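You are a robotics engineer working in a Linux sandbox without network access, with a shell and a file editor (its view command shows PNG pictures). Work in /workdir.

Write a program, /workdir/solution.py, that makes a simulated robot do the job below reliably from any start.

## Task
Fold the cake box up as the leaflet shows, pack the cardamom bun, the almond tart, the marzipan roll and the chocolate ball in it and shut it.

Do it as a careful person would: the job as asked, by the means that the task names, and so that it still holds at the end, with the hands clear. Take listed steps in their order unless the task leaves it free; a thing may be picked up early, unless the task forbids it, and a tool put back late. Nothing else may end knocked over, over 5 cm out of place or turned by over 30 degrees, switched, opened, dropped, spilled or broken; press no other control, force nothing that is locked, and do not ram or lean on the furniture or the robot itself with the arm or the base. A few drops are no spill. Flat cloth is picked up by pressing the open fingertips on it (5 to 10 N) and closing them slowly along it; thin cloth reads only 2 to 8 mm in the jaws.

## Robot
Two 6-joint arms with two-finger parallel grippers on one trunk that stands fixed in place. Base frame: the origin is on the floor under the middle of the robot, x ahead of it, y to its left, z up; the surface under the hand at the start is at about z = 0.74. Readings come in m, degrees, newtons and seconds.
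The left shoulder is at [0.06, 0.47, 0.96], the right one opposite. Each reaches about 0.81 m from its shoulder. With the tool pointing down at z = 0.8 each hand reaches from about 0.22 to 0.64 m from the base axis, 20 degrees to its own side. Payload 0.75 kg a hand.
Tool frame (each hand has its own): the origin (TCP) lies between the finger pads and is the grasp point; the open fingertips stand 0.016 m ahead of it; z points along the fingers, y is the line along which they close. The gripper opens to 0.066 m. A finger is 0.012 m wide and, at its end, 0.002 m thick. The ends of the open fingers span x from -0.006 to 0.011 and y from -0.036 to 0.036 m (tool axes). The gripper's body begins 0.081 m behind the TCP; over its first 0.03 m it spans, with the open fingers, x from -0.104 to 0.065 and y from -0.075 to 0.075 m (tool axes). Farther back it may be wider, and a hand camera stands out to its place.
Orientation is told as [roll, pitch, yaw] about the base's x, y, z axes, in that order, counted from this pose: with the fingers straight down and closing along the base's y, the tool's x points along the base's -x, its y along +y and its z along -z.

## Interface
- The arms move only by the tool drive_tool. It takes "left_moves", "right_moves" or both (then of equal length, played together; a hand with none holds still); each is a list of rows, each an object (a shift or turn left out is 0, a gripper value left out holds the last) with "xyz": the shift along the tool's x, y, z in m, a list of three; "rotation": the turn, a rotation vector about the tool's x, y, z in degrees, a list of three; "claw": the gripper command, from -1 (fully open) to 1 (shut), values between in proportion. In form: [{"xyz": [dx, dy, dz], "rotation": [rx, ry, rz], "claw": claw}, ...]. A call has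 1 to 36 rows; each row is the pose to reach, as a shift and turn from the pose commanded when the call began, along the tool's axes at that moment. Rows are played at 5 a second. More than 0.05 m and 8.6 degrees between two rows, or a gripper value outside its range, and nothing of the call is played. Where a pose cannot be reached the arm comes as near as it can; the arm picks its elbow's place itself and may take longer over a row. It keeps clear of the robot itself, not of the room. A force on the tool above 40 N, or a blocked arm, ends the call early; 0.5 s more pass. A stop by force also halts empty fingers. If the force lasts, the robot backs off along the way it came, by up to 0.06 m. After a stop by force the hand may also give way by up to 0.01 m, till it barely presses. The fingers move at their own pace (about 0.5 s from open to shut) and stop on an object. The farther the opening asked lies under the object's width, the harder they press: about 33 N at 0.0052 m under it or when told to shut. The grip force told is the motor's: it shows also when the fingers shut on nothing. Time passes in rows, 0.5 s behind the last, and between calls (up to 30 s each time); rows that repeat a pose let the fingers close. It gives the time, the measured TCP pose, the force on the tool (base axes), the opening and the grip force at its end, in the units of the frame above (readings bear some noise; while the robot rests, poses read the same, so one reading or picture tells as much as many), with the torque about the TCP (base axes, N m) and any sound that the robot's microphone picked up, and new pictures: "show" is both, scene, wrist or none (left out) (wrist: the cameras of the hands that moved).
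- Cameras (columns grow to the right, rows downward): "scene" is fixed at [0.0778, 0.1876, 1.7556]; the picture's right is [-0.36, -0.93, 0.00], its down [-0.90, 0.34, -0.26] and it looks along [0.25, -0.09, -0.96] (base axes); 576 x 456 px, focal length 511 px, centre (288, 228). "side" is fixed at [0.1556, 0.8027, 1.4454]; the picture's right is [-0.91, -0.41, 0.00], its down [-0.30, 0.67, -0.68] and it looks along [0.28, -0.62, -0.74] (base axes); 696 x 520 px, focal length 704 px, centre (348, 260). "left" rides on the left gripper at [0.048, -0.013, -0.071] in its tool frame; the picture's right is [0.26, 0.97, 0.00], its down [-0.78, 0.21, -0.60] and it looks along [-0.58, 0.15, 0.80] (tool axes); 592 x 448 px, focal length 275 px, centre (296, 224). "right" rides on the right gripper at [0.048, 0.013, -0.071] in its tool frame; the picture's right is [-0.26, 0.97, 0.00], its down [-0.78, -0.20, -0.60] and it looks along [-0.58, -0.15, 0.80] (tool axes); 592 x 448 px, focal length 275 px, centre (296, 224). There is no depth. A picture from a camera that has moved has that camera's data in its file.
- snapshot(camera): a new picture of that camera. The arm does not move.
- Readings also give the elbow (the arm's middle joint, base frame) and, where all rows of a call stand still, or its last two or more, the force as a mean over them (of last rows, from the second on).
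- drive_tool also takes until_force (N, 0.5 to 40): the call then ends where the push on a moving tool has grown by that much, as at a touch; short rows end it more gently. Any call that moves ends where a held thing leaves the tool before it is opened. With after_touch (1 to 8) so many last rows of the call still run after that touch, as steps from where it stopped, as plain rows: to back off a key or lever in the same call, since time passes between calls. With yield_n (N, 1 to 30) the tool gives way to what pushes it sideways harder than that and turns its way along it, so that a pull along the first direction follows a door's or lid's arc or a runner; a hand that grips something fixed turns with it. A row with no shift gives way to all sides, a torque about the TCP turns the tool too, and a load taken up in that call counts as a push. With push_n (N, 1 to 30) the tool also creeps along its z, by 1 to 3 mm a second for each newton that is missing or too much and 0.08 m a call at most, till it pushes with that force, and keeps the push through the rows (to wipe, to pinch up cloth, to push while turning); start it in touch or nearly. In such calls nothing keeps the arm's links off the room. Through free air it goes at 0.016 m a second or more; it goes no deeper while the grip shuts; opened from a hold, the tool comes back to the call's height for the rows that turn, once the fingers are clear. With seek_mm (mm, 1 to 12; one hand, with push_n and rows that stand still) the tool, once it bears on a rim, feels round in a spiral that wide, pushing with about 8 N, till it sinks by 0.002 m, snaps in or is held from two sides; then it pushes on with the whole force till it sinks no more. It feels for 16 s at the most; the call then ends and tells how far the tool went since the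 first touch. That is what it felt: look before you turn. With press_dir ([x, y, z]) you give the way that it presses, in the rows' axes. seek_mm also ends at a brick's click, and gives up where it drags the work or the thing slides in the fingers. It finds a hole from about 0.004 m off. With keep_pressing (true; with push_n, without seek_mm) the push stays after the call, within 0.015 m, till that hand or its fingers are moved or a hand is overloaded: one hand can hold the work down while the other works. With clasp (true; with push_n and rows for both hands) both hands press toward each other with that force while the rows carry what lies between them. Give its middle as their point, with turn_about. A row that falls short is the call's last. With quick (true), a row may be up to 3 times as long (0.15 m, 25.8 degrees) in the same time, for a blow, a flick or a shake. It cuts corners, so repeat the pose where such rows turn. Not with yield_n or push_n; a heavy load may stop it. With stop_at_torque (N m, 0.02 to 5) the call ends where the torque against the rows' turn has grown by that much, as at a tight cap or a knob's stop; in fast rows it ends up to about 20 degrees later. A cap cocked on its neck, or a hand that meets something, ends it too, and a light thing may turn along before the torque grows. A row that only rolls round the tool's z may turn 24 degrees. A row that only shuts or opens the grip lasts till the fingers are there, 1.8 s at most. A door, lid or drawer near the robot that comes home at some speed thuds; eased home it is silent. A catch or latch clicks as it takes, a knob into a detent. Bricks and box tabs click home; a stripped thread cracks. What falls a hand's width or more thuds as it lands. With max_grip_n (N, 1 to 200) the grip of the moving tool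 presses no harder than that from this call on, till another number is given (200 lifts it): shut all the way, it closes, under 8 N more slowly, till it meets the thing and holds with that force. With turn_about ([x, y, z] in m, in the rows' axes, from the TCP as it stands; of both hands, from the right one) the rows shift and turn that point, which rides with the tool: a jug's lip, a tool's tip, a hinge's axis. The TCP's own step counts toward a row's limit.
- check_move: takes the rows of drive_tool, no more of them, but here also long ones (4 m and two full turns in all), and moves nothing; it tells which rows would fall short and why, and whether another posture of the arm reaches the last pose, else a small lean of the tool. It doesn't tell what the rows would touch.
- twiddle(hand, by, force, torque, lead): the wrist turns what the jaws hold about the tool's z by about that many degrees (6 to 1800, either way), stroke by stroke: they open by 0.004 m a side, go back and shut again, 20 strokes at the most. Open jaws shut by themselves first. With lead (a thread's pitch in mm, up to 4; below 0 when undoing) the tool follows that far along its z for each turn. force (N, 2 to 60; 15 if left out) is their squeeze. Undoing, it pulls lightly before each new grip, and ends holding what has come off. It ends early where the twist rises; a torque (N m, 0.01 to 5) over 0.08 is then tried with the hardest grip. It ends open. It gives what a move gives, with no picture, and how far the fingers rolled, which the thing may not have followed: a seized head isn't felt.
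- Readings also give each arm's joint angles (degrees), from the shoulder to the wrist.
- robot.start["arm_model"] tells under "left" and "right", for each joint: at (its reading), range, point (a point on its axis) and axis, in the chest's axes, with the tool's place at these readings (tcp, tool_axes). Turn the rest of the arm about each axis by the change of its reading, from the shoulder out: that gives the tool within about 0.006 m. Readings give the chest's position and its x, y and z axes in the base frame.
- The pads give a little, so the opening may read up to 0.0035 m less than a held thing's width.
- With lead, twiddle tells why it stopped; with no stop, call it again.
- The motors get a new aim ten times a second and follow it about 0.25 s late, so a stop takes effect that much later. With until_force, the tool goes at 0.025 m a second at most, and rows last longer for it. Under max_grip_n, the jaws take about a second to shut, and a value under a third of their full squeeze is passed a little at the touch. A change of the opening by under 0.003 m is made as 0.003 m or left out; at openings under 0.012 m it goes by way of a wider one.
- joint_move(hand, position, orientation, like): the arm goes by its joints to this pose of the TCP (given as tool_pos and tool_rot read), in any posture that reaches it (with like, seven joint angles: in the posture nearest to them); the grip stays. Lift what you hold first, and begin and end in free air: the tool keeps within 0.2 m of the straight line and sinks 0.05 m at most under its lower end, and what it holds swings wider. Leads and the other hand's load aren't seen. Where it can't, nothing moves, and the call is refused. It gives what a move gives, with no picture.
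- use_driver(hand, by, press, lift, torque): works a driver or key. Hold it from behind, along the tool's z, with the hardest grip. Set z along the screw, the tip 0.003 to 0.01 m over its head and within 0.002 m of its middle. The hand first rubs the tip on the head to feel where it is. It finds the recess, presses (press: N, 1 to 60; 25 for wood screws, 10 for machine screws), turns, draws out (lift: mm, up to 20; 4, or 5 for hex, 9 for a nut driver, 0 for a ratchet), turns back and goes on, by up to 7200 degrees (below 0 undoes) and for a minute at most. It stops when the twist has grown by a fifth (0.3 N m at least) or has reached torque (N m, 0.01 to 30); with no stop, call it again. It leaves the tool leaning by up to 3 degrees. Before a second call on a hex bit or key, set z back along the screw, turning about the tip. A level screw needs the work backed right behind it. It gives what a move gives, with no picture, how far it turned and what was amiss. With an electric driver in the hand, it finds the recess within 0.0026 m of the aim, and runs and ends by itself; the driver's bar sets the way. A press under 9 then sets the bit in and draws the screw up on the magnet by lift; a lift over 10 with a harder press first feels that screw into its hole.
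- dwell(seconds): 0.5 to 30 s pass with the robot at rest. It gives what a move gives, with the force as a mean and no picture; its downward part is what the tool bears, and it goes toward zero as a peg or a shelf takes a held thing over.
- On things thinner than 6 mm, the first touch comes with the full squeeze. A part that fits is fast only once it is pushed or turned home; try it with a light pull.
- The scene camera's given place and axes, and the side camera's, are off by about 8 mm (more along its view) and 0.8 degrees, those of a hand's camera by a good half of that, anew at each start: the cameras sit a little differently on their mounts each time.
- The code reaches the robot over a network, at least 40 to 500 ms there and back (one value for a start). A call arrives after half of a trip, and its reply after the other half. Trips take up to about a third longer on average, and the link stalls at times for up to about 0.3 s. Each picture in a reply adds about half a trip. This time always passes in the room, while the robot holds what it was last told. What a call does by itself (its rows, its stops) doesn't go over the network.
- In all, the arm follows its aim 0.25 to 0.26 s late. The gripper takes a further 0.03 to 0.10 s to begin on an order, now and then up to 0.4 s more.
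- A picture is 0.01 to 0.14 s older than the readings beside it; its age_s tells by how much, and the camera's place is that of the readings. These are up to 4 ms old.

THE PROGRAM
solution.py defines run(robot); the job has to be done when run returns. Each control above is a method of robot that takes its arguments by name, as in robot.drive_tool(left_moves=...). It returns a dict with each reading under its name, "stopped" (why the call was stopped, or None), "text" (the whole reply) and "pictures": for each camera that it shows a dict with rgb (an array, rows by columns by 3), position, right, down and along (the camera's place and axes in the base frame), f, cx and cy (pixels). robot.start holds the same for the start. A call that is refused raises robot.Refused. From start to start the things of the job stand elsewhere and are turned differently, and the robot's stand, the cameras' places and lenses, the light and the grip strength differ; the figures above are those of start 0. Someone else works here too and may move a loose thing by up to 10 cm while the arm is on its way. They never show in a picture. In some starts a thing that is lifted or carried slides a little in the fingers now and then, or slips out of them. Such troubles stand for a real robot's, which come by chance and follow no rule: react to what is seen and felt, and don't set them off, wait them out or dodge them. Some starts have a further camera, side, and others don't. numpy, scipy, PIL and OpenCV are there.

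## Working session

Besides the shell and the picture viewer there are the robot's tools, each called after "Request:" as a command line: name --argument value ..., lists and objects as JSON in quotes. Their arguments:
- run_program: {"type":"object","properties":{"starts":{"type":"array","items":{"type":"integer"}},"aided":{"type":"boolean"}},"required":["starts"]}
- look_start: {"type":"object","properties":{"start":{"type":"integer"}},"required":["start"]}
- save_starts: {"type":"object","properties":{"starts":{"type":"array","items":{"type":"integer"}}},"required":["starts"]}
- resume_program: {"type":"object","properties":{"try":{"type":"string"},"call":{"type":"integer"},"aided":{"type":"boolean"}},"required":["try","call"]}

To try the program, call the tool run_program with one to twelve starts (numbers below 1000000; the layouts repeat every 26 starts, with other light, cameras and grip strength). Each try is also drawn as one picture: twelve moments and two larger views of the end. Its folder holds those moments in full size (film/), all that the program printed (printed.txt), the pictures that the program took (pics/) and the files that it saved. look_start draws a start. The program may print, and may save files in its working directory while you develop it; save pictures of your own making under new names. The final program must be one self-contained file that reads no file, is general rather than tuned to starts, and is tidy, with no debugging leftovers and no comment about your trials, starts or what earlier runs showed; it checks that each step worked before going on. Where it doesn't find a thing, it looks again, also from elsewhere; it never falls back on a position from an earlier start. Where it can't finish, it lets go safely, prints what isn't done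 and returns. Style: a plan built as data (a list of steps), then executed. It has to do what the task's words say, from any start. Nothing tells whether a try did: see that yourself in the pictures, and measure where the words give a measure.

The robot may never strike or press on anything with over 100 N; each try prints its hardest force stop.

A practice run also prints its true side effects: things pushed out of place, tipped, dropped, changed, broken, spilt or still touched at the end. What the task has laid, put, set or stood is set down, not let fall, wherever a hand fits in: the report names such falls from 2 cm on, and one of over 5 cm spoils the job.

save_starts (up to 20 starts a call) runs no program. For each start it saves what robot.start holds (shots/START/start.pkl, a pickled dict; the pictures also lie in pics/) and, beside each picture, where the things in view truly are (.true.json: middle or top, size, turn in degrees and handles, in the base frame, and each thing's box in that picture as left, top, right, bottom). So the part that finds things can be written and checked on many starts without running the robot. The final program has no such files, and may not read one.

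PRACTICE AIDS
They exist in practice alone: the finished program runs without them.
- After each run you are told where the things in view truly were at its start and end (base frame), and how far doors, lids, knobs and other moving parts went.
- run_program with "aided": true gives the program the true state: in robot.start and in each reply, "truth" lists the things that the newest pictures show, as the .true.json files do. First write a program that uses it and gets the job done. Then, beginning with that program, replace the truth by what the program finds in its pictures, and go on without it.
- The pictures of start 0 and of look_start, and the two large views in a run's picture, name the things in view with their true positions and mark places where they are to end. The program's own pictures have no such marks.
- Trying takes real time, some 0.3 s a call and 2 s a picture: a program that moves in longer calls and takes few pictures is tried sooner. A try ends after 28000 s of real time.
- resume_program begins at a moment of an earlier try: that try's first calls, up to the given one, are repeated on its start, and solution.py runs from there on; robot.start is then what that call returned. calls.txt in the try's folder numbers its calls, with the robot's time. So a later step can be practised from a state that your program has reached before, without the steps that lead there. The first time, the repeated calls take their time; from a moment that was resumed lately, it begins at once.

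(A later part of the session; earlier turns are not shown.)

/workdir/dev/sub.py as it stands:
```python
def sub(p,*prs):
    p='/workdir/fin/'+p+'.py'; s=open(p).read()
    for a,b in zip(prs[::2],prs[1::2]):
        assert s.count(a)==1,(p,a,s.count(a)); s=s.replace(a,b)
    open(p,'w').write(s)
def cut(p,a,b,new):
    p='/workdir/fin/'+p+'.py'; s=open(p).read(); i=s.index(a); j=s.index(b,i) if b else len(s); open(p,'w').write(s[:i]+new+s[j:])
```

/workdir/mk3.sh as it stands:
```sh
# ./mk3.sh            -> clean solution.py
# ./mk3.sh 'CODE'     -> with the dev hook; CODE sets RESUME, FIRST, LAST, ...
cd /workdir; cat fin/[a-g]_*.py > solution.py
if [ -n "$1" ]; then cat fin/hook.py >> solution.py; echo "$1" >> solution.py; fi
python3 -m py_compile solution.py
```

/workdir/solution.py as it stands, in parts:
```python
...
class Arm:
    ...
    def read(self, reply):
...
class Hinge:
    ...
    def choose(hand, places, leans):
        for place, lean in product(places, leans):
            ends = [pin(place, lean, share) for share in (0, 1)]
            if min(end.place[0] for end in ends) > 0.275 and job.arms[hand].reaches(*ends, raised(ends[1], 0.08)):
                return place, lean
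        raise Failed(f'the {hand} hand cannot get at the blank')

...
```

```bash
cd /workdir; cat fin/e_job.py
```

```text
# ------------------------------------------------------------------------ looking and getting about

PARKING = {'left': Aim(np.array([0.30, 0.42, 0.98]), DOWNWARD, JAWS),
           'right': Aim(np.array([0.30, -0.35, 0.98]), DOWNWARD, JAWS)}


class Job:
    """The robot, with what it knows of the box and of the room on the table.

    loose lists the groups of creases that were worked since the last look, each as {name: range}.
    """

    def __init__(self, robot):
        self.rig = Rig(robot)
        self.arms, self.box, self.room = self.rig.arms, np.zeros(3 + len(CREASES)), None
        self.loose, self.sighted, self.packed, self.tray = [], {}, set(), None

    def angle(self, name):
        return self.box[SLOT[name]]

    def expect(self, angles):
        for name, angle in angles.items():
            self.box[SLOT[name]] = angle

    def vector(self, x, y, z=0):
        return turn([0, 0, self.box[2]]) @ [x, y, z]

    def at(self, x, y, z):
        return np.r_[self.box[:2] / 1000, TABLE] + self.vector(x, y, z) / 1000

    def local(self, place):
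        return 1000 * (place - self.at(0, 0, 0)) @ turn([0, 0, self.box[2]])

    def aim(self, place, toward, lean, spin, claw=None):
        """An Aim told in the box's frame."""
        return Aim(self.at(*place), leaning(toward + self.box[2], lean, spin + self.box[2]), claw)

    def move(self, hand, aims, **how):
        return self.rig.move({hand: aims}, **how)

    def travel(self, hand, aim):
        """Bring a hand to an aim through free air, over whatever part of the box is in the way."""
        start, outline = self.arms[hand].aim, edge_places(panel_poses(self.box[None]))[0]
        line = np.linspace(start.place[:2], aim.place[:2], 12)
        near = np.linalg.norm(outline[:, None, :2] - line, axis=2).min(1) < 0.07
        height = outline[near, 2].max(initial=TABLE + 0.045) + 0.022
        first, last = (raised(end, max(0, height - end.place[2])) for end in (start, aim))
        way = [first] * int(height > start.place[2]) + self.rig.arc(hand, first, last) + [aim]
        if not self.move(hand, way, speed=40, swing=7.5, hold=1, free=True, grip=200):
            raise Failed(f'the {hand} hand met something on its way')

    def park(self, *hands):
        for hand in hands:
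            if np.linalg.norm(self.arms[hand].aim.place - PARKING[hand].place) > 0.01:
                self.travel(hand, PARKING[hand])

    def ease(self, hand, aims, **how):
        """A move that takes load off a hand: it is begun anew if the load that is still on stops it."""
        if not any(self.move(hand, aims, **how) for _ in range(3)):
            raise Failed(f'the {hand} hand is caught')

    def lift(self, hand, height=0.08):
        """Take the force off a hand and raise it."""
        aim = self.arms[hand].aim
        self.ease(hand, [raised(aim, 0), raised(aim, height)], hold=1)

    def let_go(self):
        """Free both hands from whatever they hold or bear on."""
        for hand, arm in self.arms.items():
            aim = raised(arm.aim, 0)._replace(claw=min(JAWS, arm.width + 14))
            if aim.place[2] < TABLE + 0.075 or arm.squeeze > 2:
                back = aim._replace(place=aim.place - 0.025 * aim.axes[:, 2])
                for way in ([aim, aim, back, raised(back, 0.07)], [aim, aim, raised(aim, 0.08)]):
                    with suppress(Failed):
                        self.ease(hand, way, speed=15, hold=1, grip=200)
                        break

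    def find(self):
        """Find the box anywhere on the table: with the scene camera, or else from a hand held high."""
        self.park('left', 'right')
        state = find_box(self.rig.picture('scene'), self.box)
        for y in (0.2, 0.05, 0.3):
            if state is None:
                self.travel('left', Aim(np.array([0.32, y, 1.02]), leaning(180, 10, 90), JAWS))
                state = find_box(self.rig.picture('left'), self.box)
        if state is None:
            raise Failed('the box is nowhere to be seen')
        self.box = state

    def fit(self, pictures):
        """Fit the box to pictures, searching wider where it doesn't fit well nearby."""
        near = fit_box(pictures, self.box, self.loose)
        wide = fit_box(pictures, self.box, self.loose, 30, 14) if near.match < 0.75 else near
        return wide if wide.match > near.match + 0.08 else near

    def look(self, view, earlier=()):
        """Measure the box from a view of the left hand; where it fits poorly, find it anew and look again."""
        if not self.arms['right'].aim.force.any():
            self.park('right')
        fits = []
        for enough in (0.66, 0.5, 0.5):
            with suppress(Unreachable):
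                self.travel('left', view())
            fits.append(self.fit([self.rig.picture('left'), *earlier, self.rig.picture('scene')]))
            best, earlier = max(fits, key=lambda fit: fit.match), ()
            if best.match > enough:
                self.box, self.loose = best.state, []
                return
            if self.arms['right'].aim.force.any():
                self.lift('right')
            with suppress(Failed):
                self.find()
        raise Failed('the box does not look as it should')

    def survey(self):
        """Measure the whole box, from higher up once its lid is raised."""
        place, spin = ((-40, 150, 230), 90) if self.angle('back wall') > 10 else ((0, 35, 145), 0)
        self.look(lambda: self.aim(place, 0, 0, spin, JAWS))

    def make_sure(self):
        """Check with the scene camera that the box is still where it was."""
        scene = self.rig.picture('scene')
        near, wide = (fit_box([scene], self.box, (), *span) for span in ((5, 2.5), (30, 14)))
        best = wide if wide.match > near.match + 0.1 else near
        if bare_share(scene, self.box) > 0.05 or np.abs(best.state - self.box)[:3].max() > 7:
            raise Moved('the box has been moved')

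    def glance(self, hand):
        """Check from just above that the box is still where it was, and true up its place."""
        fit = fit_box([self.rig.picture(hand)], self.box, shift=5, spin=2.5)
        if fit.match > 0.6:
            self.box[:3] = fit.state[:3]
        else:
            self.make_sure()

    def land(self, hand, target, height=0.07):
        """Set a hand down gently at target(), an Aim on the box."""
        self.travel(hand, raised(target(), height)._replace(claw=JAWS))
        self.glance(hand)
        hover = [raised(target(), height)] * int((JAWS - target().claw) / 20)
        self.move(hand, [*hover, raised(target(), 0.01)], hold=1, free=True)
        self.move(hand, [target()], speed=4)

    def hold_down(self, hand, place, toward, lean, spin, force, claw=0):
        """Keep the box where it is with the fingertips of one hand."""
        def pose(_=None):
            return self.aim(place, toward, lean, spin, claw)
        self.land(hand, pose, 0.08)
        bearing = Bearing(self.rig, hand, force, pose)
        bearing.build(None)
        return bearing


# Each crease's middle, the heading toward its panel's free edge, and how far that is.
HINGES = {'right side': ((91.4, 0), 0, 53.5), 'left side': ((-91.4, 0), 180, 53.5),
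          'right wing': ((86.3, 200), 0, 46.1), 'left wing': ((-86.3, 200), 180, 46.1),
          'flap': ((0, 273), 90, 45.3), 'inner wall': ((0, -136.4), -90, 51.6),
          'front wall': ((0, -76.5), -90, 61), 'back wall': ((0, 76.6), 90, 196)}


class Hinge:
    """A crease seen from its end: places and forces are (out, up), out being toward the free edge."""

    def __init__(self, job, name, shift=(0, 0), spin=None, slant=False):
        middle, self.outward, self.length = HINGES[name]
        self.job, self.name, self.middle, self.slant = job, name, np.add(middle, shift), slant
        self.spin = self.outward % 180 if spin is None else spin
        self.outer = 1 if cos(self.outward - self.spin) > 0 else -1

    def aim(self, place, lean, claw=None, force=(0, 0), finger=0):
        """The fingers lean outward; finger is how far outward of their middle the placed point lies."""
        out = polar(self.outward)
        aim = self.job.aim((*self.middle + out * place[0], place[1]), self.outward, lean, self.spin, claw)
        axes = aim.axes @ turn([0, self.slant * self.outer * max(-7, lean / 4), 0])
        return Aim(aim.place, axes, claw, self.job.vector(*out * force[0], force[1]), self.outer * finger)

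    def view(self):
        aim = self.aim((-85, 120), 22, JAWS)
        return aim._replace(place=aim.place + self.job.vector(0, 0.06 * ('wing' in self.name)))


# Fingertip places and tool directions (toward, lean, spin) from which each hand looks at the flat blank.
CALIBRATION_VIEWS = {
    'left': [((30, 150, 130), 0, 0, 0), ((40, 60, 110), -90, 30, 30), ((40, -60, 100), -60, 20, 90),
             ((0, 60, 110), 180, 25, 90), ((-40, 120, 130), 180, 15, 170), ((20, 200, 130), 90, 15, 140)],
    'right': [((40, -150, 130), 90, 20, 90), ((40, -60, 100), 70, 40, 130), ((0, -70, 110), 110, 35, 180),
              ((0, -100, 90), 90, 35, 60), ((-20, -170, 110), 90, 5, 170), ((-30, -160, 120), 120, 20, 0)]}


def calibrate(job):
    """Find the flat blank and use it as a target to learn where hands and cameras truly are."""
    job.rig.scene_pose = None
    job.find()
    state, before, pictures = job.box.copy(), job.rig.picture('scene'), []
    for hand, views in CALIBRATION_VIEWS.items():
        job.box[:3] = np.clip(state[:3], (330, 100, -10), (400, 200 if hand == 'left' else 150, 10))
        for view in views:
            with suppress(Unreachable):
                job.travel(hand, job.aim(*view, JAWS))
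                pictures.append(job.rig.picture(hand))
        job.park(hand)
    calibrations, job.box, count = fit_arms(pictures, state)
    scene, pivot = job.rig.picture('scene'), job.at(0, 0, 0)
    first, last = (locate_camera(picture, job.box, pivot, (0.015, 0.014)) for picture in (before, scene))
    corners = np.array([job.at(90, -130, 0), job.at(90, 130, 0)])
    drift = np.abs(scene.project(corners, *first[:2]) - scene.project(corners, *last[:2])).max()
    if count < 4 or min(first[-1], last[-1]) < 0.35 and max(first[-1], last[-1]) > 0.5 or drift > 2.5:
        raise Failed('the pictures of the blank do not agree')
    for hand, calibration in calibrations.items():
        job.arms[hand].calibrate(calibration)
    job.rig.scene_pose = scene.place, scene.axes = last[:2]
    job.room = free_room([scene, *pictures], job.box)


# ---------------------------------------------------------------------------------- moving the box

# Where the box has to lie for some work: the best pose (x, y, yaw), the bounds within which the
# work can be done, and places on the table (box frame) that the hand needs for it.
Spot = namedtuple('Spot', 'home low high needs', defaults=((),))


def cramped(job, spot, poses):
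    """For each pose of the box, how much (mm) it lacks of a safe distance from the leaflet and the tray."""
    outline = job.local(edge_places(panel_poses(job.box[None]))[0, ::3])
    x, y = np.vstack([outline[outline[:, 2] < 60, :2], np.reshape(spot.needs, (-1, 2))]).T
    c, s = cos(poses[:, 2:]), sin(poses[:, 2:])
    places = poses[:, None, :2] + np.dstack([c * x - s * y, s * x + c * y])
    return np.maximum(15 - np.nan_to_num(sample(job.room, cells(places / 1000)), nan=99).min(1), 0)


def clear_pose(job, spot):
    """The pose well within a spot's bounds that keeps the box best clear of other things."""
    steps = np.linspace(np.add(spot.low, (9, 9, 4)), np.subtract(spot.high, (9, 9, 4)), 9).T
    poses = np.vstack([spot.home, np.stack(np.meshgrid(*steps), -1).reshape(-1, 3)])
    return poses[np.argmin(6 * cramped(job, spot, poses) + np.abs(poses - spot.home) @ [1, 1, 3])]


def drag(job, goal):
    """Slide the flat blank to a pose with a fingertip of each hand on it, or of the one that reaches it."""
    start = job.box.copy()

    def pin(place, lean, share):
        job.box[:3] = start[:3] + (goal - start[:3]) * share
        aim = job.aim((*place, 3), 90 - job.box[2], lean, 90, 0)
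        job.box[:3] = start[:3]
        return aim

    def choose(hand, places, leans):
        for place, lean in product(places, leans):
            ends = [pin(place, lean, share) for share in (0, 1)]
            if min(end.place[0] for end in ends) > 0.275 and job.arms[hand].reaches(*ends, raised(ends[1], 0.08)):
                return {hand: (place, lean)}
        return {}

    left, right = [(0, 200), (70, 200), (70, 105), (70, 50), (120, 100), (120, 30)], [(0, -160), (70, -160), (-70, -160)]
    pins = choose('right', right, [8, 15, 22, 29, 36])
    pins = {**choose('left', left if pins else [(0, 50), (-70, 50), *left[::-1]], [0]), **pins}
    if not pins:
        raise Failed('neither hand gets at the blank')
    holds = {hand: job.hold_down(hand, (*place, 3), 90 - job.box[2], lean, 90, 15)
             for hand, (place, lean) in pins.items()}
    start = job.box.copy()
    for hand, hold in holds.items():
        hold.pose = partial(pin, *pins[hand])
        hold.pull = 3 * unit(hold.pose(1).place - hold.pose(0).place)
    for shares in np.minimum(ramp(0, 1.5, 24), 1).reshape(6, 4):
        moved = job.rig.move({hand: hold.aims(shares) for hand, hold in holds.items()}, speed=30)
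        lags = [(hold.pose(shares[-1]).place - hold.arm.tips()[0]) * [1000, 1000, 0] for hold in holds.values()]
        for hold, lag in zip(holds.values(), lags):
            hold.trim(moved)
            hold.pull = np.clip(hold.pull + 0.2 * lag, -7, 7)
        if shares[-1] == 1 and np.abs(lags).max() < 5:
            break
    job.box[:3] = goal
    for hand in holds:
        job.lift(hand)
    job.park('right')


def carry(job, goal, side='right'):
    """Take a standing side between the fingers, which sets it upright, and move the box by it."""
    hinge, height = Hinge(job, f'{side} side', spin=0), 36 if job.packed else 22

    def astride():
        return hinge.aim((45 / np.tan(np.radians(job.angle(hinge.name))), height), 0, 40)

    job.park('right')
    job.travel('left', raised(astride(), 0.06))
    job.glance('left')
    names = [hinge.name] + [f'{side} front ear'] * int(job.angle('front wall') > 20)
    job.loose = [{name: (job.angle(name) - 6, job.angle(name) + 18)} for name in names]
    job.move('left', [astride()], speed=15, hold=1, free=True)
    job.move('left', [astride()._replace(claw=0)], hold=4, grip=20)
    job.box[:3] = goal
    job.move('left', [hinge.aim((0, height + 1), 0)], speed=15, swing=4, hold=1)
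    opened = hinge.aim((0, height + 1), 0, 40)
    job.move('left', [opened, opened, raised(opened, 0.06)], speed=15, hold=1, grip=200)
    job.look(hinge.view)


def place(job, spot):
    """Bring the box to a spot, unless it is there."""
    for _ in range(3):
        pose, goal = job.box[:3], clear_pose(job, spot)
        now, best = cramped(job, spot, np.array([pose, goal]))
        if (pose >= spot.low).all() and (pose <= spot.high).all() and now < best + 10:
            return
        if job.angle('right side') > 48:
            carry(job, goal)
        else:
            drag(job, goal)
            job.survey()
```

```bash
cd /workdir; cat fin/g_pack.py
```

```text
# ------------------------------------------------------------------------------------- the lid

def on_lid(wall, lid, along, inside=0):
    """The place on the lid so far along it and off its inner face, as seen from the back wall's hinge."""
    return 53.4 * polar(wall) + along * polar(wall + lid) + inside * polar(wall + lid + 90) + (0, 1.5)


def lid_angles(job):
    return [job.angle(name) for name in ('back wall', 'lid', 'flap')]


def loosen_lid(job, wall, lid):
    job.loose = [{'back wall': wall, 'lid': lid}, {'flap': (30, 96)}]


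def back_ears(job):
    return min(job.angle(f'{side} back ear') for side in SIDES)


def flatten_ears(job, spot):
    """Fold the back ears flat to the sides once more: the rising back wall jams under an ear that sticks out."""
    place(job, spot)
    job.park('left')
    job.hold_down('right', (0, -70, 58), 90, 35, 180, 12, JAWS)
    for name, sx in (('left back ear', -1), ('right back ear', 1)):
        if job.angle(name) < 85:
            way = [job.aim((sx * (91.4 - 40 * sin(angle)), 73.3 + 40 * cos(angle), 36), -90, 15, 90, 0)
                   for angle in np.linspace(job.angle(name) - 32, 153, 9)]
            job.travel('left', raised(way[0], 0.04))
            job.loose.append({name: (60, 108)})
            job.move('left', way[:1], hold=1, free=True)
            job.move('left', way, speed=12, hold=10)
            job.move('left', [way[-3], way[-5], raised(way[-5], 0.045)], speed=15)
    job.lift('right')
    job.look(lambda: job.aim((0, 120, 130), 0, 0, 0, JAWS))


def hoist_lid(job):
    """Pull the lid up by its flap, taut, so that the back wall's crease gives and the lid's stays straight."""
    hinge, (wall, lid, flap) = Hinge(job, 'back wall'), lid_angles(job)

    def holding(wall, lid, flap, claw=0, pull=0, above=0):
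        place = on_lid(wall, lid, 143) + (20 + above) * polar(wall + lid + flap)
        return hinge.aim(place, wall + lid + flap - 90, claw, pull * polar(wall + lid + 15))

    loosen_lid(job, (0, 40), (-3, 24))
    job.travel('left', holding(wall, lid, flap, 34, above=70))
    job.move('left', [holding(wall, lid, flap, 34)], speed=15, hold=1, free=True)
    job.move('left', [holding(wall, lid, flap)], hold=5)
    if job.arms['left'].width < 0.6:
        raise Moved('the fingers missed the flap')
    job.move('left', [holding(max(a, wall), 8, np.interp(a, (0, 50), (flap, 45)), pull=min(5, a / 3))
                      for a in (6, 12, 20, 30)], speed=15, hold=2)
    job.move('left', [holding(a, 8, f, pull=5) for a, f in ((42, 45), (52, 43), (62, 40))], speed=15, hold=5)
    job.move('left', [holding(45, 7, 45, pull=2), holding(24, 3, flap), holding(24, 3, flap, 36),
                      holding(24, 3, flap, 36), holding(24, 3, flap, 36, above=50)], speed=15, hold=1)
    job.expect({'back wall': 22})
    job.survey()


def push_lid_up(job):
    """Push the back wall upright from behind the lid's far end, and let it spring back."""
    hinge, (wall, lid, _) = Hinge(job, 'back wall'), lid_angles(job)
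    edge = on_lid(wall, lid, 143)

    def behind(wall, lid, force=0):
        return hinge.aim(on_lid(wall, lid, 127, -4), -50, 0, force * polar(wall + lid + 70))

    loosen_lid(job, (9, 60), (-3, 24))
    job.travel('left', hinge.aim(edge + (45, 30), -50, 0))
    job.move('left', [hinge.aim(edge + (16, -26), -50)], hold=1, free=True)
    job.move('left', [behind(a, lid + 4, 1.5) for a in np.linspace(wall - 3, 65, 5)], speed=20, hold=1)
    job.move('left', [behind(a, 12, 2) for a in (75, 85, 94)], speed=15, hold=15)
    job.move('left', [behind(a, 6) for a in (80, 65, 50, 38)] + [hinge.aim(on_lid(38, 6, 127, -4) + (40, 0), -50)],
             hold=1)
    job.expect({'back wall': 42})
    job.survey()


def raise_lid(job, spot):
    """Break the back wall's crease while the box is empty and the right hand can hold its floor."""
    place(job, spot)
    job.park('left')
    job.hold_down('right', (-35, 20, 3), 90, 22, 90, 18)
    if job.angle('back wall') < 14:
        hoist_lid(job)
    if job.angle('back wall') >= 14 and job.arms['right'].aim.force.any():
        push_lid_up(job)
    job.lift('right', 0.1)


def on_wall(job, lean, push, down=2):
    """The open left hand astride the lid's hinge: one finger behind the back wall, the other over the lid."""
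    return Hinge(job, 'back wall').aim((2.2, 45.5), -lean, JAWS, (-push, -down), JAWS / 2)


def tip_lid_over(job):
    """The left hand stands the back wall up and tips the lid forward, while the right keeps the box in place."""
    hinge, (wall, lid, _) = Hinge(job, 'back wall'), lid_angles(job)

    def stop(y=-82, z=40, push=0):
        return job.aim((0, y, z), 90, 45, 180, JAWS)._replace(force=job.vector(0, push))

    def under_lid(wall, bend, along, force=0, gap=0):
        bend = min(lid, 12) + bend
        push = force * polar(wall + bend + 90) + (0, -1.5 * (force > 1))
        return hinge.aim(on_lid(wall, bend, along, -3.5 - gap), -68, JAWS, push, -JAWS / 2)

    job.travel('right', stop(-112, 90))
    job.glance('right')
    job.move('right', [stop(-92)], hold=1, free=True)
    job.move('right', [stop()], speed=5, hold=1)
    loosen_lid(job, (30, 96), (-3, 96))
    start = under_lid(wall, 0, 75, gap=10)
    job.travel('left', start._replace(place=start.place + job.vector(0, 0.085, 0.01)))
    job.move('left', [start], speed=20, hold=1, free=True)
    for way, push, speed in (([under_lid(wall + 3, 0, 75, 1), under_lid(68, 4, 70, 1.5)], 0, 10),
                             ([under_lid(80, 7, 64, 2), under_lid(90, 10, 58, 2.5)], 1, 10),
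                             ([on_wall(job, 64, 4.5, 1.5)], 3.5, 6), ([on_wall(job, 46, 4.5)], 3.5, 25),
                             ([on_wall(job, 30, 4.5)], 3.5, 25), ([on_wall(job, 30, 0.5)], 0, 25)):
        if not job.rig.move({'left': way, 'right': [stop(push=push)]}, speed, 2.5 if speed > 10 else 5, hold=2):
            raise Failed('the lid sticks')
    job.move('right', [stop(-115, 45), stop(-150, 110)], speed=15)


def lid_rise(job):
    """The lid's slope, as the left hand astride its hinge feels it."""
    inner, outer = (job.local(job.arms['left'].finger(sign)) for sign in (-1, 1))
    return heading((outer[1] - inner[1] - 2.5, inner[2] - 54))


def tucked(job):
    """Whether the flap hangs more steeply than it could outside the front wall."""
    wall, lid, flap = lid_angles(job)
    steepest = heading(on_lid(wall, lid, 143) - (-154.3, 56)) + 180
    return wall + lid > 161 and wall + lid + flap > steepest + 8


def shut(job, level=176.5):
    wall, lid, _ = lid_angles(job)
    return wall > 83 and wall + lid > level


def gap_shows(job, picture):
    """Whether the dark gap behind the front wall's top is seen, as it is unless the flap hangs over it."""
    grid = np.array([[job.at(x, y, 54.5) for y in range(-78, -53, 2)] for x in range(-40, 61, 10)])
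    shades = np.median(np.nan_to_num(sample(picture.image.mean(2), picture.project(grid))), 0)
    return shades.min() < 0.75 * shades.max()


def tuck_flap(job):
    """The right hand's upper finger folds the flap in until its lower one meets the front wall. The left
    hand bears against that and lowers the lid. True if the flap has gone in."""
    hinge, lean = Hinge(job, 'back wall'), 30

    def fingers(place, push=0, above=42, ahead=17.5):
        """The upper fingertip is at a place, so far above and ahead of the lower one."""
        width = np.hypot(ahead, above)
        return hinge.aim(place, heading((ahead, above)), width, (push, 0), width / 2)

    def lower(rise, push, aim):
        nonlocal lean
        for _ in range(4):
            lean = np.clip(lean + 0.9 * (rise - lid_rise(job)), rise - 8, 36)
            hold = on_wall(job, lean, max(0.5, push - 0.7))
            hold = hold._replace(place=hold.place - shift)
            job.rig.move({'left': [hold], 'right': [aim]}, speed=5, swing=2.5, hold=1)
            if lid_rise(job) < rise + 2:
                return
        raise Failed('the lid does not go down')

    shift, flap = np.zeros(3), job.angle('flap')
    lower(25, 0, fingers((-205, 150)))
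    shift = job.vector(0, job.local(job.arms['left'].finger(1))[1] - 78.8) / 1000
    job.box[:2] += 1000 * shift[:2]
    lid = 90 - lid_rise(job)
    hanging = 90 + lid + flap
    touch = on_lid(90, lid, 143) + 27 * polar(hanging) + 2 * polar(hanging - 90)
    job.move('right', [fingers(touch + 16 * polar(hanging - 90))], speed=15, hold=1, free=True)
    job.move('right', [fingers(touch)], speed=8)
    lower(24, 2, fingers((-145, 92), 2))
    for rise, height, ahead in ((24, 90, 17.5), (19, 78, 15.5), (13, 65, 12.5)):
        lower(rise, 4.5, fingers((ahead - 155.5, height), 4.5, min(42, height - 42), ahead))
    lower(12, 0, fingers((-148, 67), 0, 23, 12.5))
    job.move('right', [fingers((-185, 85), 0, 40), fingers((-205, 130))], speed=15, hold=1)
    job.expect({'back wall': 89, 'lid': 91 - lid_rise(job), 'flap': 100})
    pictures = [job.rig.picture('right'), job.rig.picture('scene')]
    job.box = fit_box(pictures, job.box, [{'lid': (69, 90)}]).state
    if gap_shows(job, pictures[0]):
        return True
    job.expect({'flap': min(flap, 65)})
    job.box = fit_box(pictures, job.box, [{'lid': (69, 90), 'flap': (20, 68)}]).state
    return False


def press_lid(job):
    """Press the lid's front edge home, take the left hand away and let the creases settle."""
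    def over(z, down=0):
        return job.aim((0, -52, z), 90, 45, 90, 0)._replace(force=-down * UP)

    job.travel('right', over(115))
    job.move('right', [over(85), over(55, 8)], speed=6, hold=5)
    away = raised(job.arms['left'].aim, 0)
    if away.place[2] < TABLE + 0.1:
        job.ease('left', [away._replace(place=away.place + job.vector(0, y, z))
                          for y, z in ((0.015, 0.004), (0.08, 0.12))], speed=20, hold=1)
    job.rig.dwell(15)
    job.ease('right', [over(58), over(100), job.aim((0, -120, 170), 90, 45, 90)], speed=8, hold=1)
    job.rig.dwell(5)


def shut_lid(job, spot):
    """Tuck the flap in, press the lid home and look along it from behind, where a raised edge shows."""
    if tucked(job):
        job.park('left')
    else:
        place(job, spot)
        tip_lid_over(job)
        if not any(tuck_flap(job) for _ in range(3)):
            raise Failed('the flap does not go in')
    press_lid(job)
    job.expect({'back wall': 88, 'lid': 92, 'flap': 88})
    job.loose = [{'back wall': (30, 93), 'lid': (30, 99)}]
    job.look(lambda: job.aim((0, 120, 150), -90, 45, 0, JAWS))


# ------------------------------------------------------------------------------------ the cakes

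FOOT = TABLE + 0.004


def overlook(job, place, height):
    """A picture from the right hand's camera, held straight over a place."""
    for lean, spin in product((20, 28, 36), (150, 180, 120)):
        axes = leaning(spin - 90, lean, spin + 180)
        aim = Aim(place + height * UP + axes @ (TIP - mount('right', np.zeros(6))[0]), axes, JAWS)
        if job.arms['right'].reaches(aim):
            job.travel('right', aim)
            return job.rig.picture('right')
    raise Unreachable('the right hand cannot look there')


def locate_cake(job, cake):
    """Look for a cake over the tray, then wherever the scene camera suggests, then all round."""
    if job.tray is None:
        job.park('right')
        scene = job.rig.picture('scene')
        seen = [find_cake(scene, each, np.array([0.42, -0.22, FOOT]), 220) for each in CAKES.values()]
        job.tray = np.median([sighting.place for sighting in seen], 0)
    places = [job.tray, job.at(0, -110, 4), job.at(0, -20, 4), job.tray + [0.09, 0, 0], job.tray - [0.09, 0, 0],
              job.tray - [0, 0.12, 0]]
    for place in places:
        with suppress(Unreachable):
            seen = find_cake(overlook(job, place, 0.27), cake, place, 170)
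            if seen.match > 0.38:
                return seen
    raise Failed('it is nowhere to be seen')


def in_box(job, place):
    x, y, _ = job.local(place)
    return abs(x) < 78 and abs(y) < 60


def grasp(cake, foot, lean, spin):
    """The Aim at which the pads lie on both sides of a cake's widest part."""
    ahead = (cake.girth - 6) * np.tan(np.radians(lean))
    return Aim(foot + np.r_[ahead * polar(spin - 90), 6] / 1000, leaning(spin - 90, lean, spin))


def in_slot(job, cake, lean):
    return grasp(cake, job.at(*cake.slot[:2], 3.5), lean, cake.slot[2] + job.box[2])


def slot_lean(job, cake):
    """The least lean at which the right hand reaches a cake's slot, or None."""
    aims = {lean: in_slot(job, cake, lean) for lean in range(20, 36, 3)}
    return next((lean for lean, aim in aims.items() if job.arms['right'].reaches(aim, raised(aim, 0.075))), None)


def level(job, start, end):
    """A straight way for the right hand, on which its wrist turns evenly."""
    way = job.rig.arc('right', start, end)
    return [aim._replace(place=on, claw=None) for aim, on in zip(way, ramp(start.place, end.place, len(way)))]


def reach_for(job, cake, seen, lean, gate):
    """Hold the open hand over a cake, turned and leaning so that it can take it and bring it to the gate."""
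    arm, (length, width) = job.arms['right'], 2 * half_sizes(cake)
    spins = seen.yaw + np.array([90, 270]) if length > width else np.arange(0, 360, 15)
    takes = [(less, grasp(cake, seen.place, lean - less, spin)) for less, spin in product((0, 7, 14), spins)]
    takes = sorted((pair for pair in takes if arm.reaches(pair[1])),
                   key=lambda pair: pair[0] + np.abs(arm.joints(pair[1]) - arm.joints(gate))[3:].sum())
    for _, take in takes[:12]:
        take = take._replace(claw=max(40, width + 10))
        with suppress(Unreachable):
            job.travel('right', raised(take, 0.045))
            job.rig.rehearse('right', [take, raised(take, 0.043), *level(job, raised(take, 0.043), gate)])
            return take
    raise Failed('it lies out of reach')


def true_up(job, name, seen, take):
    """Check from just above that a cake and the box are where they were, and centre the jaws on the cake."""
    at_rest = np.linalg.norm(seen.place - job.sighted.get(name, 0)) < 0.004
    job.sighted[name] = seen.place
    close_up = find_cake(job.rig.picture('right'), CAKES[name], seen.place, 24)
    along, aside, _ = (close_up.place - seen.place) @ take.axes
    if close_up.match > 0.3 and abs(aside) < 0.006 and abs(along) < 0.012:
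        take = take._replace(place=take.place + 0.5 * aside * take.axes[:, 1])
    elif not at_rest:
        raise Failed('it has been moved')
    job.make_sure()
    return take


def transfer(job, cake, take, gate, put):
    """Carry a cake low over the table to the gate and over the front wall; put it back if the way is barred."""
    arm, width, gape = job.arms['right'], 2 * half_sizes(cake)[1], take.claw

    def holds():
        return 0.6 * width < arm.width < width + 4

    def bring(aims, **how):
        job.move('right', aims, **how)
        if not holds():
            raise Failed('it slipped from the fingers')

    def set_down(aim):
        job.move('right', [raised(aim, 0.015)], speed=12, hold=1, free=True)
        job.move('right', [aim], speed=5, hold=1)
        job.move('right', [aim._replace(claw=gape)], hold=3)
        back = aim._replace(place=aim.place - 0.02 * aim.axes[:, 2])
        job.move('right', [back, raised(back, 0.085)], speed=15, hold=1, grip=200)

    job.move('right', [raised(take, 0.022)], speed=12, hold=1, free=True)
    job.move('right', [take], speed=7, hold=1, free=True)
    take = take._replace(claw=None)
    bring([take._replace(claw=0)], hold=9, grip=3)
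    try:
        bring([raised(take, 0.043)], speed=12)
        bring(level(job, arm.aim, gate), speed=25)
        bring([raised(gate, 0.029), raised(put, 0.072)], speed=22, hold=1, free=True)
    except Failed:
        if holds():
            job.move('right', level(job, arm.aim, raised(take, arm.aim.place[2] - take.place[2])), speed=22)
            set_down(take)
        raise
    set_down(put)


def pack(job, name, spot):
    """Take a cake gently from the tray, set it down in its slot and see that it is there."""
    cake = CAKES[name]
    place(job, spot)
    if not all(slot_lean(job, CAKES[each]) for each in CAKES.keys() - job.packed):
        carry(job, clear_pose(job, spot))
    job.park('left')
    seen = locate_cake(job, cake)
    if not in_box(job, seen.place):
        lean = slot_lean(job, cake) or 36
        put = in_slot(job, cake, lean)
        gate = put._replace(place=put.place + job.vector(0, -135 - cake.slot[1], 43) / 1000)
        transfer(job, cake, true_up(job, name, seen, reach_for(job, cake, seen, lean, gate)), gate, put)
        seen = find_cake(job.rig.picture('right'), cake, job.at(*cake.slot[:2], 3), 45)
    if seen.match > 0.25 and in_box(job, seen.place):
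        job.packed.add(name)


# ------------------------------------------------------------------------------------- the plan

SIDE_RIGHT = Spot((370, 180, 2), (285, 140, -12), (390, 240, 16), [(150, 0)])
LID_EDGES = Spot((372, 150, 5), (338, 125, 0), (398, 205, 12))
SIDE_LEFT = Spot((418, 210, 0), (402, 186, -10), (440, 250, 5))
EARS_LEFT = Spot((390, 220, 0), (362, 181, -7), (420, 250, 7))
EARS_RIGHT = Spot((360, 220, 0), (311, 181, -7), (385, 245, 7), [(155, -60), (155, 60)])
WEDGING = Spot((360, 215, 0), (335, 121, -7), (385, 237, 7), [(0, -200)])
PACKING = Spot((335, 110, -5), (311, 91, -10), (354, 128, 0))
FILLED = Spot((335, 110, -5), (303, 80, -15), (362, 135, 5))

# act(job, *details) is tried until done(job) holds. If it never does, the job goes on only if enough(job) holds.
Step = namedtuple('Step', 'what act details done enough tries', defaults=(None, 4))


def stays(name, least):
    return lambda job: job.angle(name) >= least


def crease(name, goal, least, spot, most=None):
    return Step(f'fold the {name} up', bend, (name, goal, spot, most), stays(name, goal), stays(name, least), 3)


def ear(side, end, goal, spot):
    name = f'{side} {end} ear'
    return Step(f'turn the {name} in', turn_in_ear, (side, end, goal, spot), stays(name, goal), stays(name, 55), 2)


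def packing(name):
    return Step(f'pack the {name}', pack, (name, FILLED), lambda job: name in job.packed, tries=7)


PLAN = [
    Step('find the blank', calibrate, (), lambda job: job.room is not None),
    crease('right side', 58, 50, SIDE_RIGHT),
    crease('right wing', 88, 80, LID_EDGES),
    crease('flap', 53, 40, LID_EDGES, most=98),
    crease('left side', 58, 50, SIDE_LEFT),
    crease('left wing', 88, 80, SIDE_LEFT),
    crease('inner wall', 7, 6, SIDE_LEFT),
    crease('left side', 86, 78, EARS_LEFT),
    ear('left', 'back', 66, EARS_LEFT),
    ear('left', 'front', 76, EARS_LEFT),
    crease('right side', 86, 78, EARS_RIGHT),
    ear('right', 'back', 66, EARS_RIGHT),
    ear('right', 'front', 76, EARS_RIGHT),
    Step('lift the front wall', wedge_front, (WEDGING,), stays('front wall', 25)),
    Step('roll the inner wall over and click it home', lock_front, (PACKING,), locked, rolled),
    Step('set the back ears square', flatten_ears, (PACKING,), lambda job: back_ears(job) >= 83,
         lambda job: back_ears(job) >= 70, 2),
    Step('raise the back wall and lid', raise_lid, (PACKING,), stays('back wall', 33), stays('back wall', 20)),
    *map(packing, CAKES),
    Step('shut the lid', shut_lid, (FILLED,), shut, partial(shut, level=173))]


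def carry_out(job, step):
    """Try a step until it is done; tells why it isn't, or None."""
    def holds(check):
        return check and not job.loose and check(job)

    trouble = 'it did not stay'
    for _ in range(step.tries):
        if holds(step.done):
            return None
        try:
            step.act(job, *step.details)
        except Failed as failure:
            trouble = str(failure)
            job.let_go()
            with suppress(Failed):
                job.survey()
    return None if holds(step.done) or holds(step.enough) else trouble


def run(robot):
    job = Job(robot)
    for i, step in enumerate(PLAN):
        trouble = carry_out(job, step)
        if trouble:
            print(f'Could not {step.what}: {trouble}.')
            print('Not done:', '; '.join(left.what for left in PLAN[i:]))
            break
    else:
        print('The box is folded, packed and shut.')
    with suppress(Failed):
        job.park('left', 'right')
```

```bash
cd /workdir; python3 - <<'E'
exec(open('/workdir/dev/sub.py').read())
sub('e_job',"""    left, right = [(0, 200), (70, 200), (70, 105), (70, 50), (120, 100), (120, 30)], [(0, -160), (70, -160), (-70, -160)]
    pins = choose('right', right, [8, 15, 22, 29, 36])
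""","""    pins = choose('right', [(0, -160), (70, -160), (-70, -160)], [8, 15, 22, 29, 36])
    left = [(0, 200), (70, 200), (70, 105), (70, 50), (120, 100), (120, 30)]
""")
E
./mk3.sh; awk 'length>120{print FILENAME": "FNR": "length}' solution.py; wc -l solution.py; grep -n "open(\|pickle\|truth\|print(" solution.py; python3 -m pyflakes solution.py 2>&1 | head; python3 fin/t_dry.py 380 150 5 | tail -3; cp -r fin fin_085
```

```text
2084 solution.py
2078:            print(f'Could not {step.what}: {trouble}.')
2079:            print('Not done:', '; '.join(left.what for left in PLAN[i:]))
2082:        print('The box is folded, packed and shut.')
python3.13: No module named pyflakes
--- NEAR ['q2'] right [0.291 0.156 0.764] [ 63.  68.  35.  24.  59. -56.]
--- NEAR ['q4'] right [0.329 0.042 0.832] [ 50.  40. 108. 130.  44. -64.]
dry 1703 s 1383 calls /tmp/tmp95fj5evi
```

Request:
run_program --starts '[209,210,213,215,217,219,223,224,225,227,230,231]'

```text
start 209: the program ran to its end; ended at 2167 s after 2012 calls; force stops 16, the hardest at 46 N; side effects: none; picture: runs/085_start209/film.png
truly, at the start (base frame, m): cake box middle [0.36, 0.041, 0.741], turned 7.0 degrees; cardamom bun middle [0.406, -0.358, 0.757], turned -13.0 degrees; cake box inside top [0.36, 0.043, 0.743], turned 7.0 degrees; almond tart middle [0.507, -0.287, 0.757], turned 71.0 degrees; marzipan roll middle [0.423, -0.266, 0.756], turned 82.0 degrees; chocolate ball middle [0.486, -0.379, 0.759], turned -13.0 degrees; cake box left side middle [0.243, 0.027, 0.741], turned to -0.0 degrees (shut 90.0, open 0.0); cake tray middle [0.455, -0.321, 0.745], turned -13.0 degrees; cake box left front ear middle [0.256, -0.075, 0.741], turned to -0.0 degrees (shut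 90.0, open 0.0); cake box front wall middle [0.373, -0.061, 0.741], turned to -0.0 degrees (shut 90.0, open 0.0); cake box left back ear middle [0.231, 0.129, 0.741], turned to 0.0 degrees (shut 90.0, open 0.0); cake box wall top middle [0.377, -0.091, 0.741], turned to -0.0 degrees (shut 90.0, open 0.0); cake box back wall middle [0.348, 0.144, 0.741], turned to -0.0 degrees (shut 90.0, open 0.0); cake box inner wall middle [0.38, -0.12, 0.741], turned to -0.0 degrees (shut 90.0, open 0.0); cake box right side middle [0.478, 0.056, 0.741], turned to -0.0 degrees (shut 90.0, open 0.0); cake box right front ear middle [0.49, -0.046, 0.741], turned to -0.0 degrees (shut 90.0, open 0.0)
truly, at the end (base frame, m): cake box middle [0.34, 0.116, 0.741], turned -5.0 degrees; cardamom bun middle [0.37, 0.148, 0.756], turned 85.0 degrees; cake box inside top [0.34, 0.118, 0.743], turned -5.0 degrees; almond tart middle [0.317, 0.102, 0.756], turned 80.0 degrees; marzipan roll middle [0.391, 0.094, 0.755], turned 59.0 degrees; chocolate ball middle [0.301, 0.164, 0.758], turned 21.0 degrees; cake tray middle [0.455, -0.321, 0.745], turned -13.0 degrees; cake box left back ear middle [0.284, 0.193, 0.768], turned to 93.2 degrees (shut 90.0, open 0.0); cake box back wall middle [0.347, 0.193, 0.768], turned to 88.2 degrees (shut 90.0, open 0.0); cake box right back ear middle [0.409, 0.181, 0.768], turned to 93.1 degrees (shut 90.0, open 0.0); cake box lid middle [0.34, 0.123, 0.791], turned to 94.2 degrees (shut 90.0, open 0.0); cake box left lid wing middle [0.254, 0.128, 0.771], turned to 89.8 degrees (shut 90.0, open 0.0); cake box left side middle [0.249, 0.124, 0.768], turned to 89.8 degrees (shut 90.0, open 0.0); cake box right lid wing middle [0.427, 0.112, 0.771],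 turned to 90.8 degrees (shut 90.0, open 0.0); cake box right side middle [0.431, 0.107, 0.768], turned to 89.8 degrees (shut 90.0, open 0.0); cake box wall top middle [0.333, 0.043, 0.795], turned to 88.6 degrees (shut 90.0, open 0.0)
truly, parts that move: cake box left side turns from 90 (shut) to 0 (open) degrees: -0 at the start, -0 to 146.1 on the way, 89.8 at the end; cake box left front ear turns from 90 (shut) to 0 (open) degrees: -0 at the start, -27.7 to 148.9 on the way, 89.6 at the end; cake box front wall turns from 90 (shut) to 0 (open) degrees: -0 at the start, -0.7 to 90.9 on the way, 89.5 at the end; cake box left back ear turns from 90 (shut) to 0 (open) degrees: 0 at the start, -27.7 to 165.6 on the way, 93.2 at the end; cake box wall top turns from 90 (shut) to 0 (open) degrees: -0 at the start, -0.2 to 97.7 on the way, 88.6 at the end; cake box back wall turns from 90 (shut) to 0 (open) degrees: -0 at the start, -0.5 to 90.8 on the way, 88.2 at the end; cake box inner wall turns from 90 (shut) to 0 (open) degrees: -0 at the start, -1.4 to 108.7 on the way, 91.8 at the end; cake box right side turns from 90 (shut) to 0 (open) degrees: -0 at the start, -0 to 149.8 on the way, 89.8 at the end
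The box is folded, packed and shut.

start 210: the program ran to its end; ended at 2560 s after 2196 calls; force stops 14, the hardest at 53 N; side effects: none; picture: runs/085_start210/film.png
truly, at the start (base frame, m): cake box middle [0.364, 0.149, 0.741], turned -4.0 degrees; cardamom bun middle [0.411, -0.212, 0.757], turned -89.0 degrees; cake box inside top [0.364, 0.151, 0.743], turned -4.0 degrees; almond tart middle [0.505, -0.293, 0.757], turned -5.0 degrees; marzipan roll middle [0.504, -0.206, 0.756], turned 6.0 degrees; chocolate ball middle [0.41, -0.295, 0.759], turned -89.0 degrees; cake box front wall middle [0.357, 0.046, 0.741], turned to -0.0 degrees (shut 90.0, open 0.0); cake box wall top middle [0.355, 0.017, 0.741], turned to -0.0 degrees (shut 90.0, open 0.0); cake box left side middle [0.246, 0.158, 0.741], turned to -0.0 degrees (shut 90.0, open 0.0); cake box left front ear middle [0.239, 0.055, 0.741], turned to -0.0 degrees (shut 90.0, open 0.0); cake box inner wall middle [0.353, -0.013, 0.741], turned to -0.0 degrees (shut 90.0, open 0.0); cake box right side middle [0.482, 0.141, 0.741], turned to -0.0 degrees (shut 90.0, open 0.0); cake box right front ear middle [0.475, 0.039, 0.741], turned to -0.0 degrees (shut 90.0, open 0.0); cake box back wall middle [0.371, 0.252, 0.741], turned to -0.0 degrees (shut 90.0, open 0.0); cake box left back ear middle [0.253, 0.26, 0.741], turned to 0.0 degrees (shut 90.0, open 0.0); cake box right back ear middle [0.489, 0.244, 0.741], turned to 0.0 degrees (shut 90.0, open 0.0)
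truly, at the end (base frame, m): cake box middle [0.348, 0.107, 0.741], turned -5.0 degrees; cardamom bun middle [0.373, 0.137, 0.756], turned -38.0 degrees; cake box inside top [0.348, 0.109, 0.743], turned -5.0 degrees; almond tart middle [0.325, 0.099, 0.756], turned 78.0 degrees; marzipan roll middle [0.396, 0.087, 0.755], turned 59.0 degrees; chocolate ball middle [0.303, 0.153, 0.758], turned -51.0 degrees; cake tray middle [0.459, -0.251, 0.745], turned -89.0 degrees; cake box left back ear middle [0.293, 0.185, 0.768], turned to 91.3 degrees (shut 90.0, open 0.0); cake box back wall middle [0.355, 0.185, 0.768], turned to 88.0 degrees (shut 90.0, open 0.0); cake box right back ear middle [0.417, 0.174, 0.768], turned to 91.8 degrees (shut 90.0, open 0.0); cake box lid middle [0.349, 0.114, 0.792], turned to 94.3 degrees (shut 90.0, open 0.0); cake box left lid wing middle [0.263, 0.12, 0.771], turned to 93.1 degrees (shut 90.0, open 0.0); cake box left side middle [0.257, 0.116, 0.768], turned to 89.7 degrees (shut 90.0, open 0.0); cake box right lid wing middle [0.434, 0.104, 0.771], turned to 94.1 degrees (shut 90.0, open 0.0); cake box right side middle [0.439, 0.099, 0.768], turned to 89.9 degrees (shut 90.0, open 0.0); cake box wall top middle [0.341, 0.034, 0.795], turned to 86.9 degrees (shut 90.0, open 0.0)
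truly, parts that move: cake box front wall turns from 90 (shut) to 0 (open) degrees: -0 at the start, -0.1 to 90.5 on the way, 89.5 at the end; cake box wall top turns from 90 (shut) to 0 (open) degrees: -0 at the start, -0.1 to 96.9 on the way, 86.9 at the end; cake box left side turns from 90 (shut) to 0 (open) degrees: -0 at the start, -0 to 146.8 on the way, 89.7 at the end; cake box left front ear turns from 90 (shut) to 0 (open) degrees: -0 at the start, -27.9 to 150.3 on the way, 89.6 at the end; cake box inner wall turns from 90 (shut) to 0 (open) degrees: -0 at the start, -0.2 to 108.5 on the way, 93 at the end; cake box right side turns from 90 (shut) to 0 (open) degrees: -0 at the start, -0 to 150.8 on the way, 89.9 at the end; cake box right front ear turns from 90 (shut) to 0 (open) degrees: -0 at the start, -45 to 145.3 on the way, 89.6 at the end; cake box back wall turns from 90 (shut) to 0 (open) degrees: -0 at the start, -1.1 to 91 on the way, 88 at the end
The box is folded, packed and shut.

start 213: the program ran to its end; ended at 2133 s after 2152 calls; force stops 32, the hardest at 54 N; side effects: cake bun broken; picture: runs/085_start213/film.png
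truly, at the start (base frame, m): cake box middle [0.344, 0.155, 0.741], turned 11.0 degrees; cardamom bun middle [0.414, -0.102, 0.757], turned -127.0 degrees; cake box inside top [0.343, 0.156, 0.743], turned 11.0 degrees; almond tart middle [0.439, -0.224, 0.757], turned -43.0 degrees; marzipan roll middle [0.491, -0.155, 0.756], turned -32.0 degrees; chocolate ball middle [0.362, -0.167, 0.759], turned -127.0 degrees; cake tray middle [0.428, -0.163, 0.745], turned -127.0 degrees; cake box front wall middle [0.364, 0.053, 0.741], turned to -0.0 degrees (shut 90.0, open 0.0); cake box wall top middle [0.37, 0.024, 0.741], turned to -0.0 degrees (shut 90.0, open 0.0); cake box inner wall middle [0.376, -0.005, 0.741], turned to -0.0 degrees (shut 90.0, open 0.0); cake box left front ear middle [0.248, 0.031, 0.741], turned to -0.0 degrees (shut 90.0, open 0.0); cake box left side middle [0.228, 0.131, 0.741], turned to 0.0 degrees (shut 90.0, open 0.0); cake box right front ear middle [0.48, 0.078, 0.741], turned to -0.0 degrees (shut 90.0, open 0.0); cake box right side middle [0.459, 0.178, 0.741], turned to -0.0 degrees (shut 90.0, open 0.0); cake box back wall middle [0.323, 0.256, 0.741], turned to -0.0 degrees (shut 90.0, open 0.0); cake box left back ear middle [0.208, 0.232, 0.741], turned to 0.0 degrees (shut 90.0, open 0.0)
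truly, at the end (base frame, m): cake box middle [0.345, 0.119, 0.741], turned -5.0 degrees; cardamom bun middle [0.371, 0.151, 0.756], turned -88.0 degrees; cake box inside top [0.346, 0.121, 0.743], turned -5.0 degrees; almond tart middle [0.32, 0.106, 0.756], turned -104.0 degrees; cake box left back ear middle [0.29, 0.198, 0.768], turned to 90.7 degrees (shut 90.0, open 0.0); cake box back wall middle [0.353, 0.196, 0.768], turned to 87.9 degrees (shut 90.0, open 0.0); cake tray middle [0.431, -0.168, 0.745], turned -128.0 degrees; cake box right back ear middle [0.414, 0.186, 0.768], turned to 90.8 degrees (shut 90.0, open 0.0); cake box lid middle [0.346, 0.126, 0.791], turned to 94.6 degrees (shut 90.0, open 0.0); cake box left lid wing middle [0.26, 0.132, 0.771], turned to 93.1 degrees (shut 90.0, open 0.0); cake box left side middle [0.254, 0.128, 0.768], turned to 90.0 degrees (shut 90.0, open 0.0); cake box right lid wing middle [0.431, 0.116, 0.771], turned to 94.5 degrees (shut 90.0, open 0.0); cake box right side middle [0.436, 0.11, 0.768], turned to 90.2 degrees (shut 90.0, open 0.0); cake box wall top middle [0.338, 0.046, 0.795], turned to 82.8 degrees (shut 90.0, open 0.0); cake box lid flap middle [0.339, 0.054, 0.766], turned to 84.1 degrees (shut 90.0, open 0.0); cake box left front ear middle [0.277, 0.052, 0.768], turned to 89.6 degrees (shut 90.0, open 0.0)
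truly, parts that move: cake box front wall turns from 90 (shut) to 0 (open) degrees: -0 at the start, -1.4 to 90.6 on the way, 89.6 at the end; cake box wall top turns from 90 (shut) to 0 (open) degrees: -0 at the start, -0.1 to 97.9 on the way, 82.8 at the end; cake box inner wall turns from 90 (shut) to 0 (open) degrees: -0 at the start, -0.7 to 109.3 on the way, 97.3 at the end; cake box left front ear turns from 90 (shut) to 0 (open) degrees: -0 at the start, -39.3 to 147.7 on the way, 89.6 at the end; cake box left side turns from 90 (shut) to 0 (open) degrees: 0 at the start, 0 to 149.5 on the way, 90 at the end; cake box right front ear turns from 90 (shut) to 0 (open) degrees: -0 at the start, -56.6 to 143.5 on the way, 89.6 at the end; cake box right side turns from 90 (shut) to 0 (open) degrees: -0 at the start, -0 to 154.4 on the way, 90.2 at the end; cake box back wall turns from 90 (shut) to 0 (open) degrees: -0 at the start, -1.2 to 90.9 on the way, 87.9 at the end
The box is folded, packed and shut.

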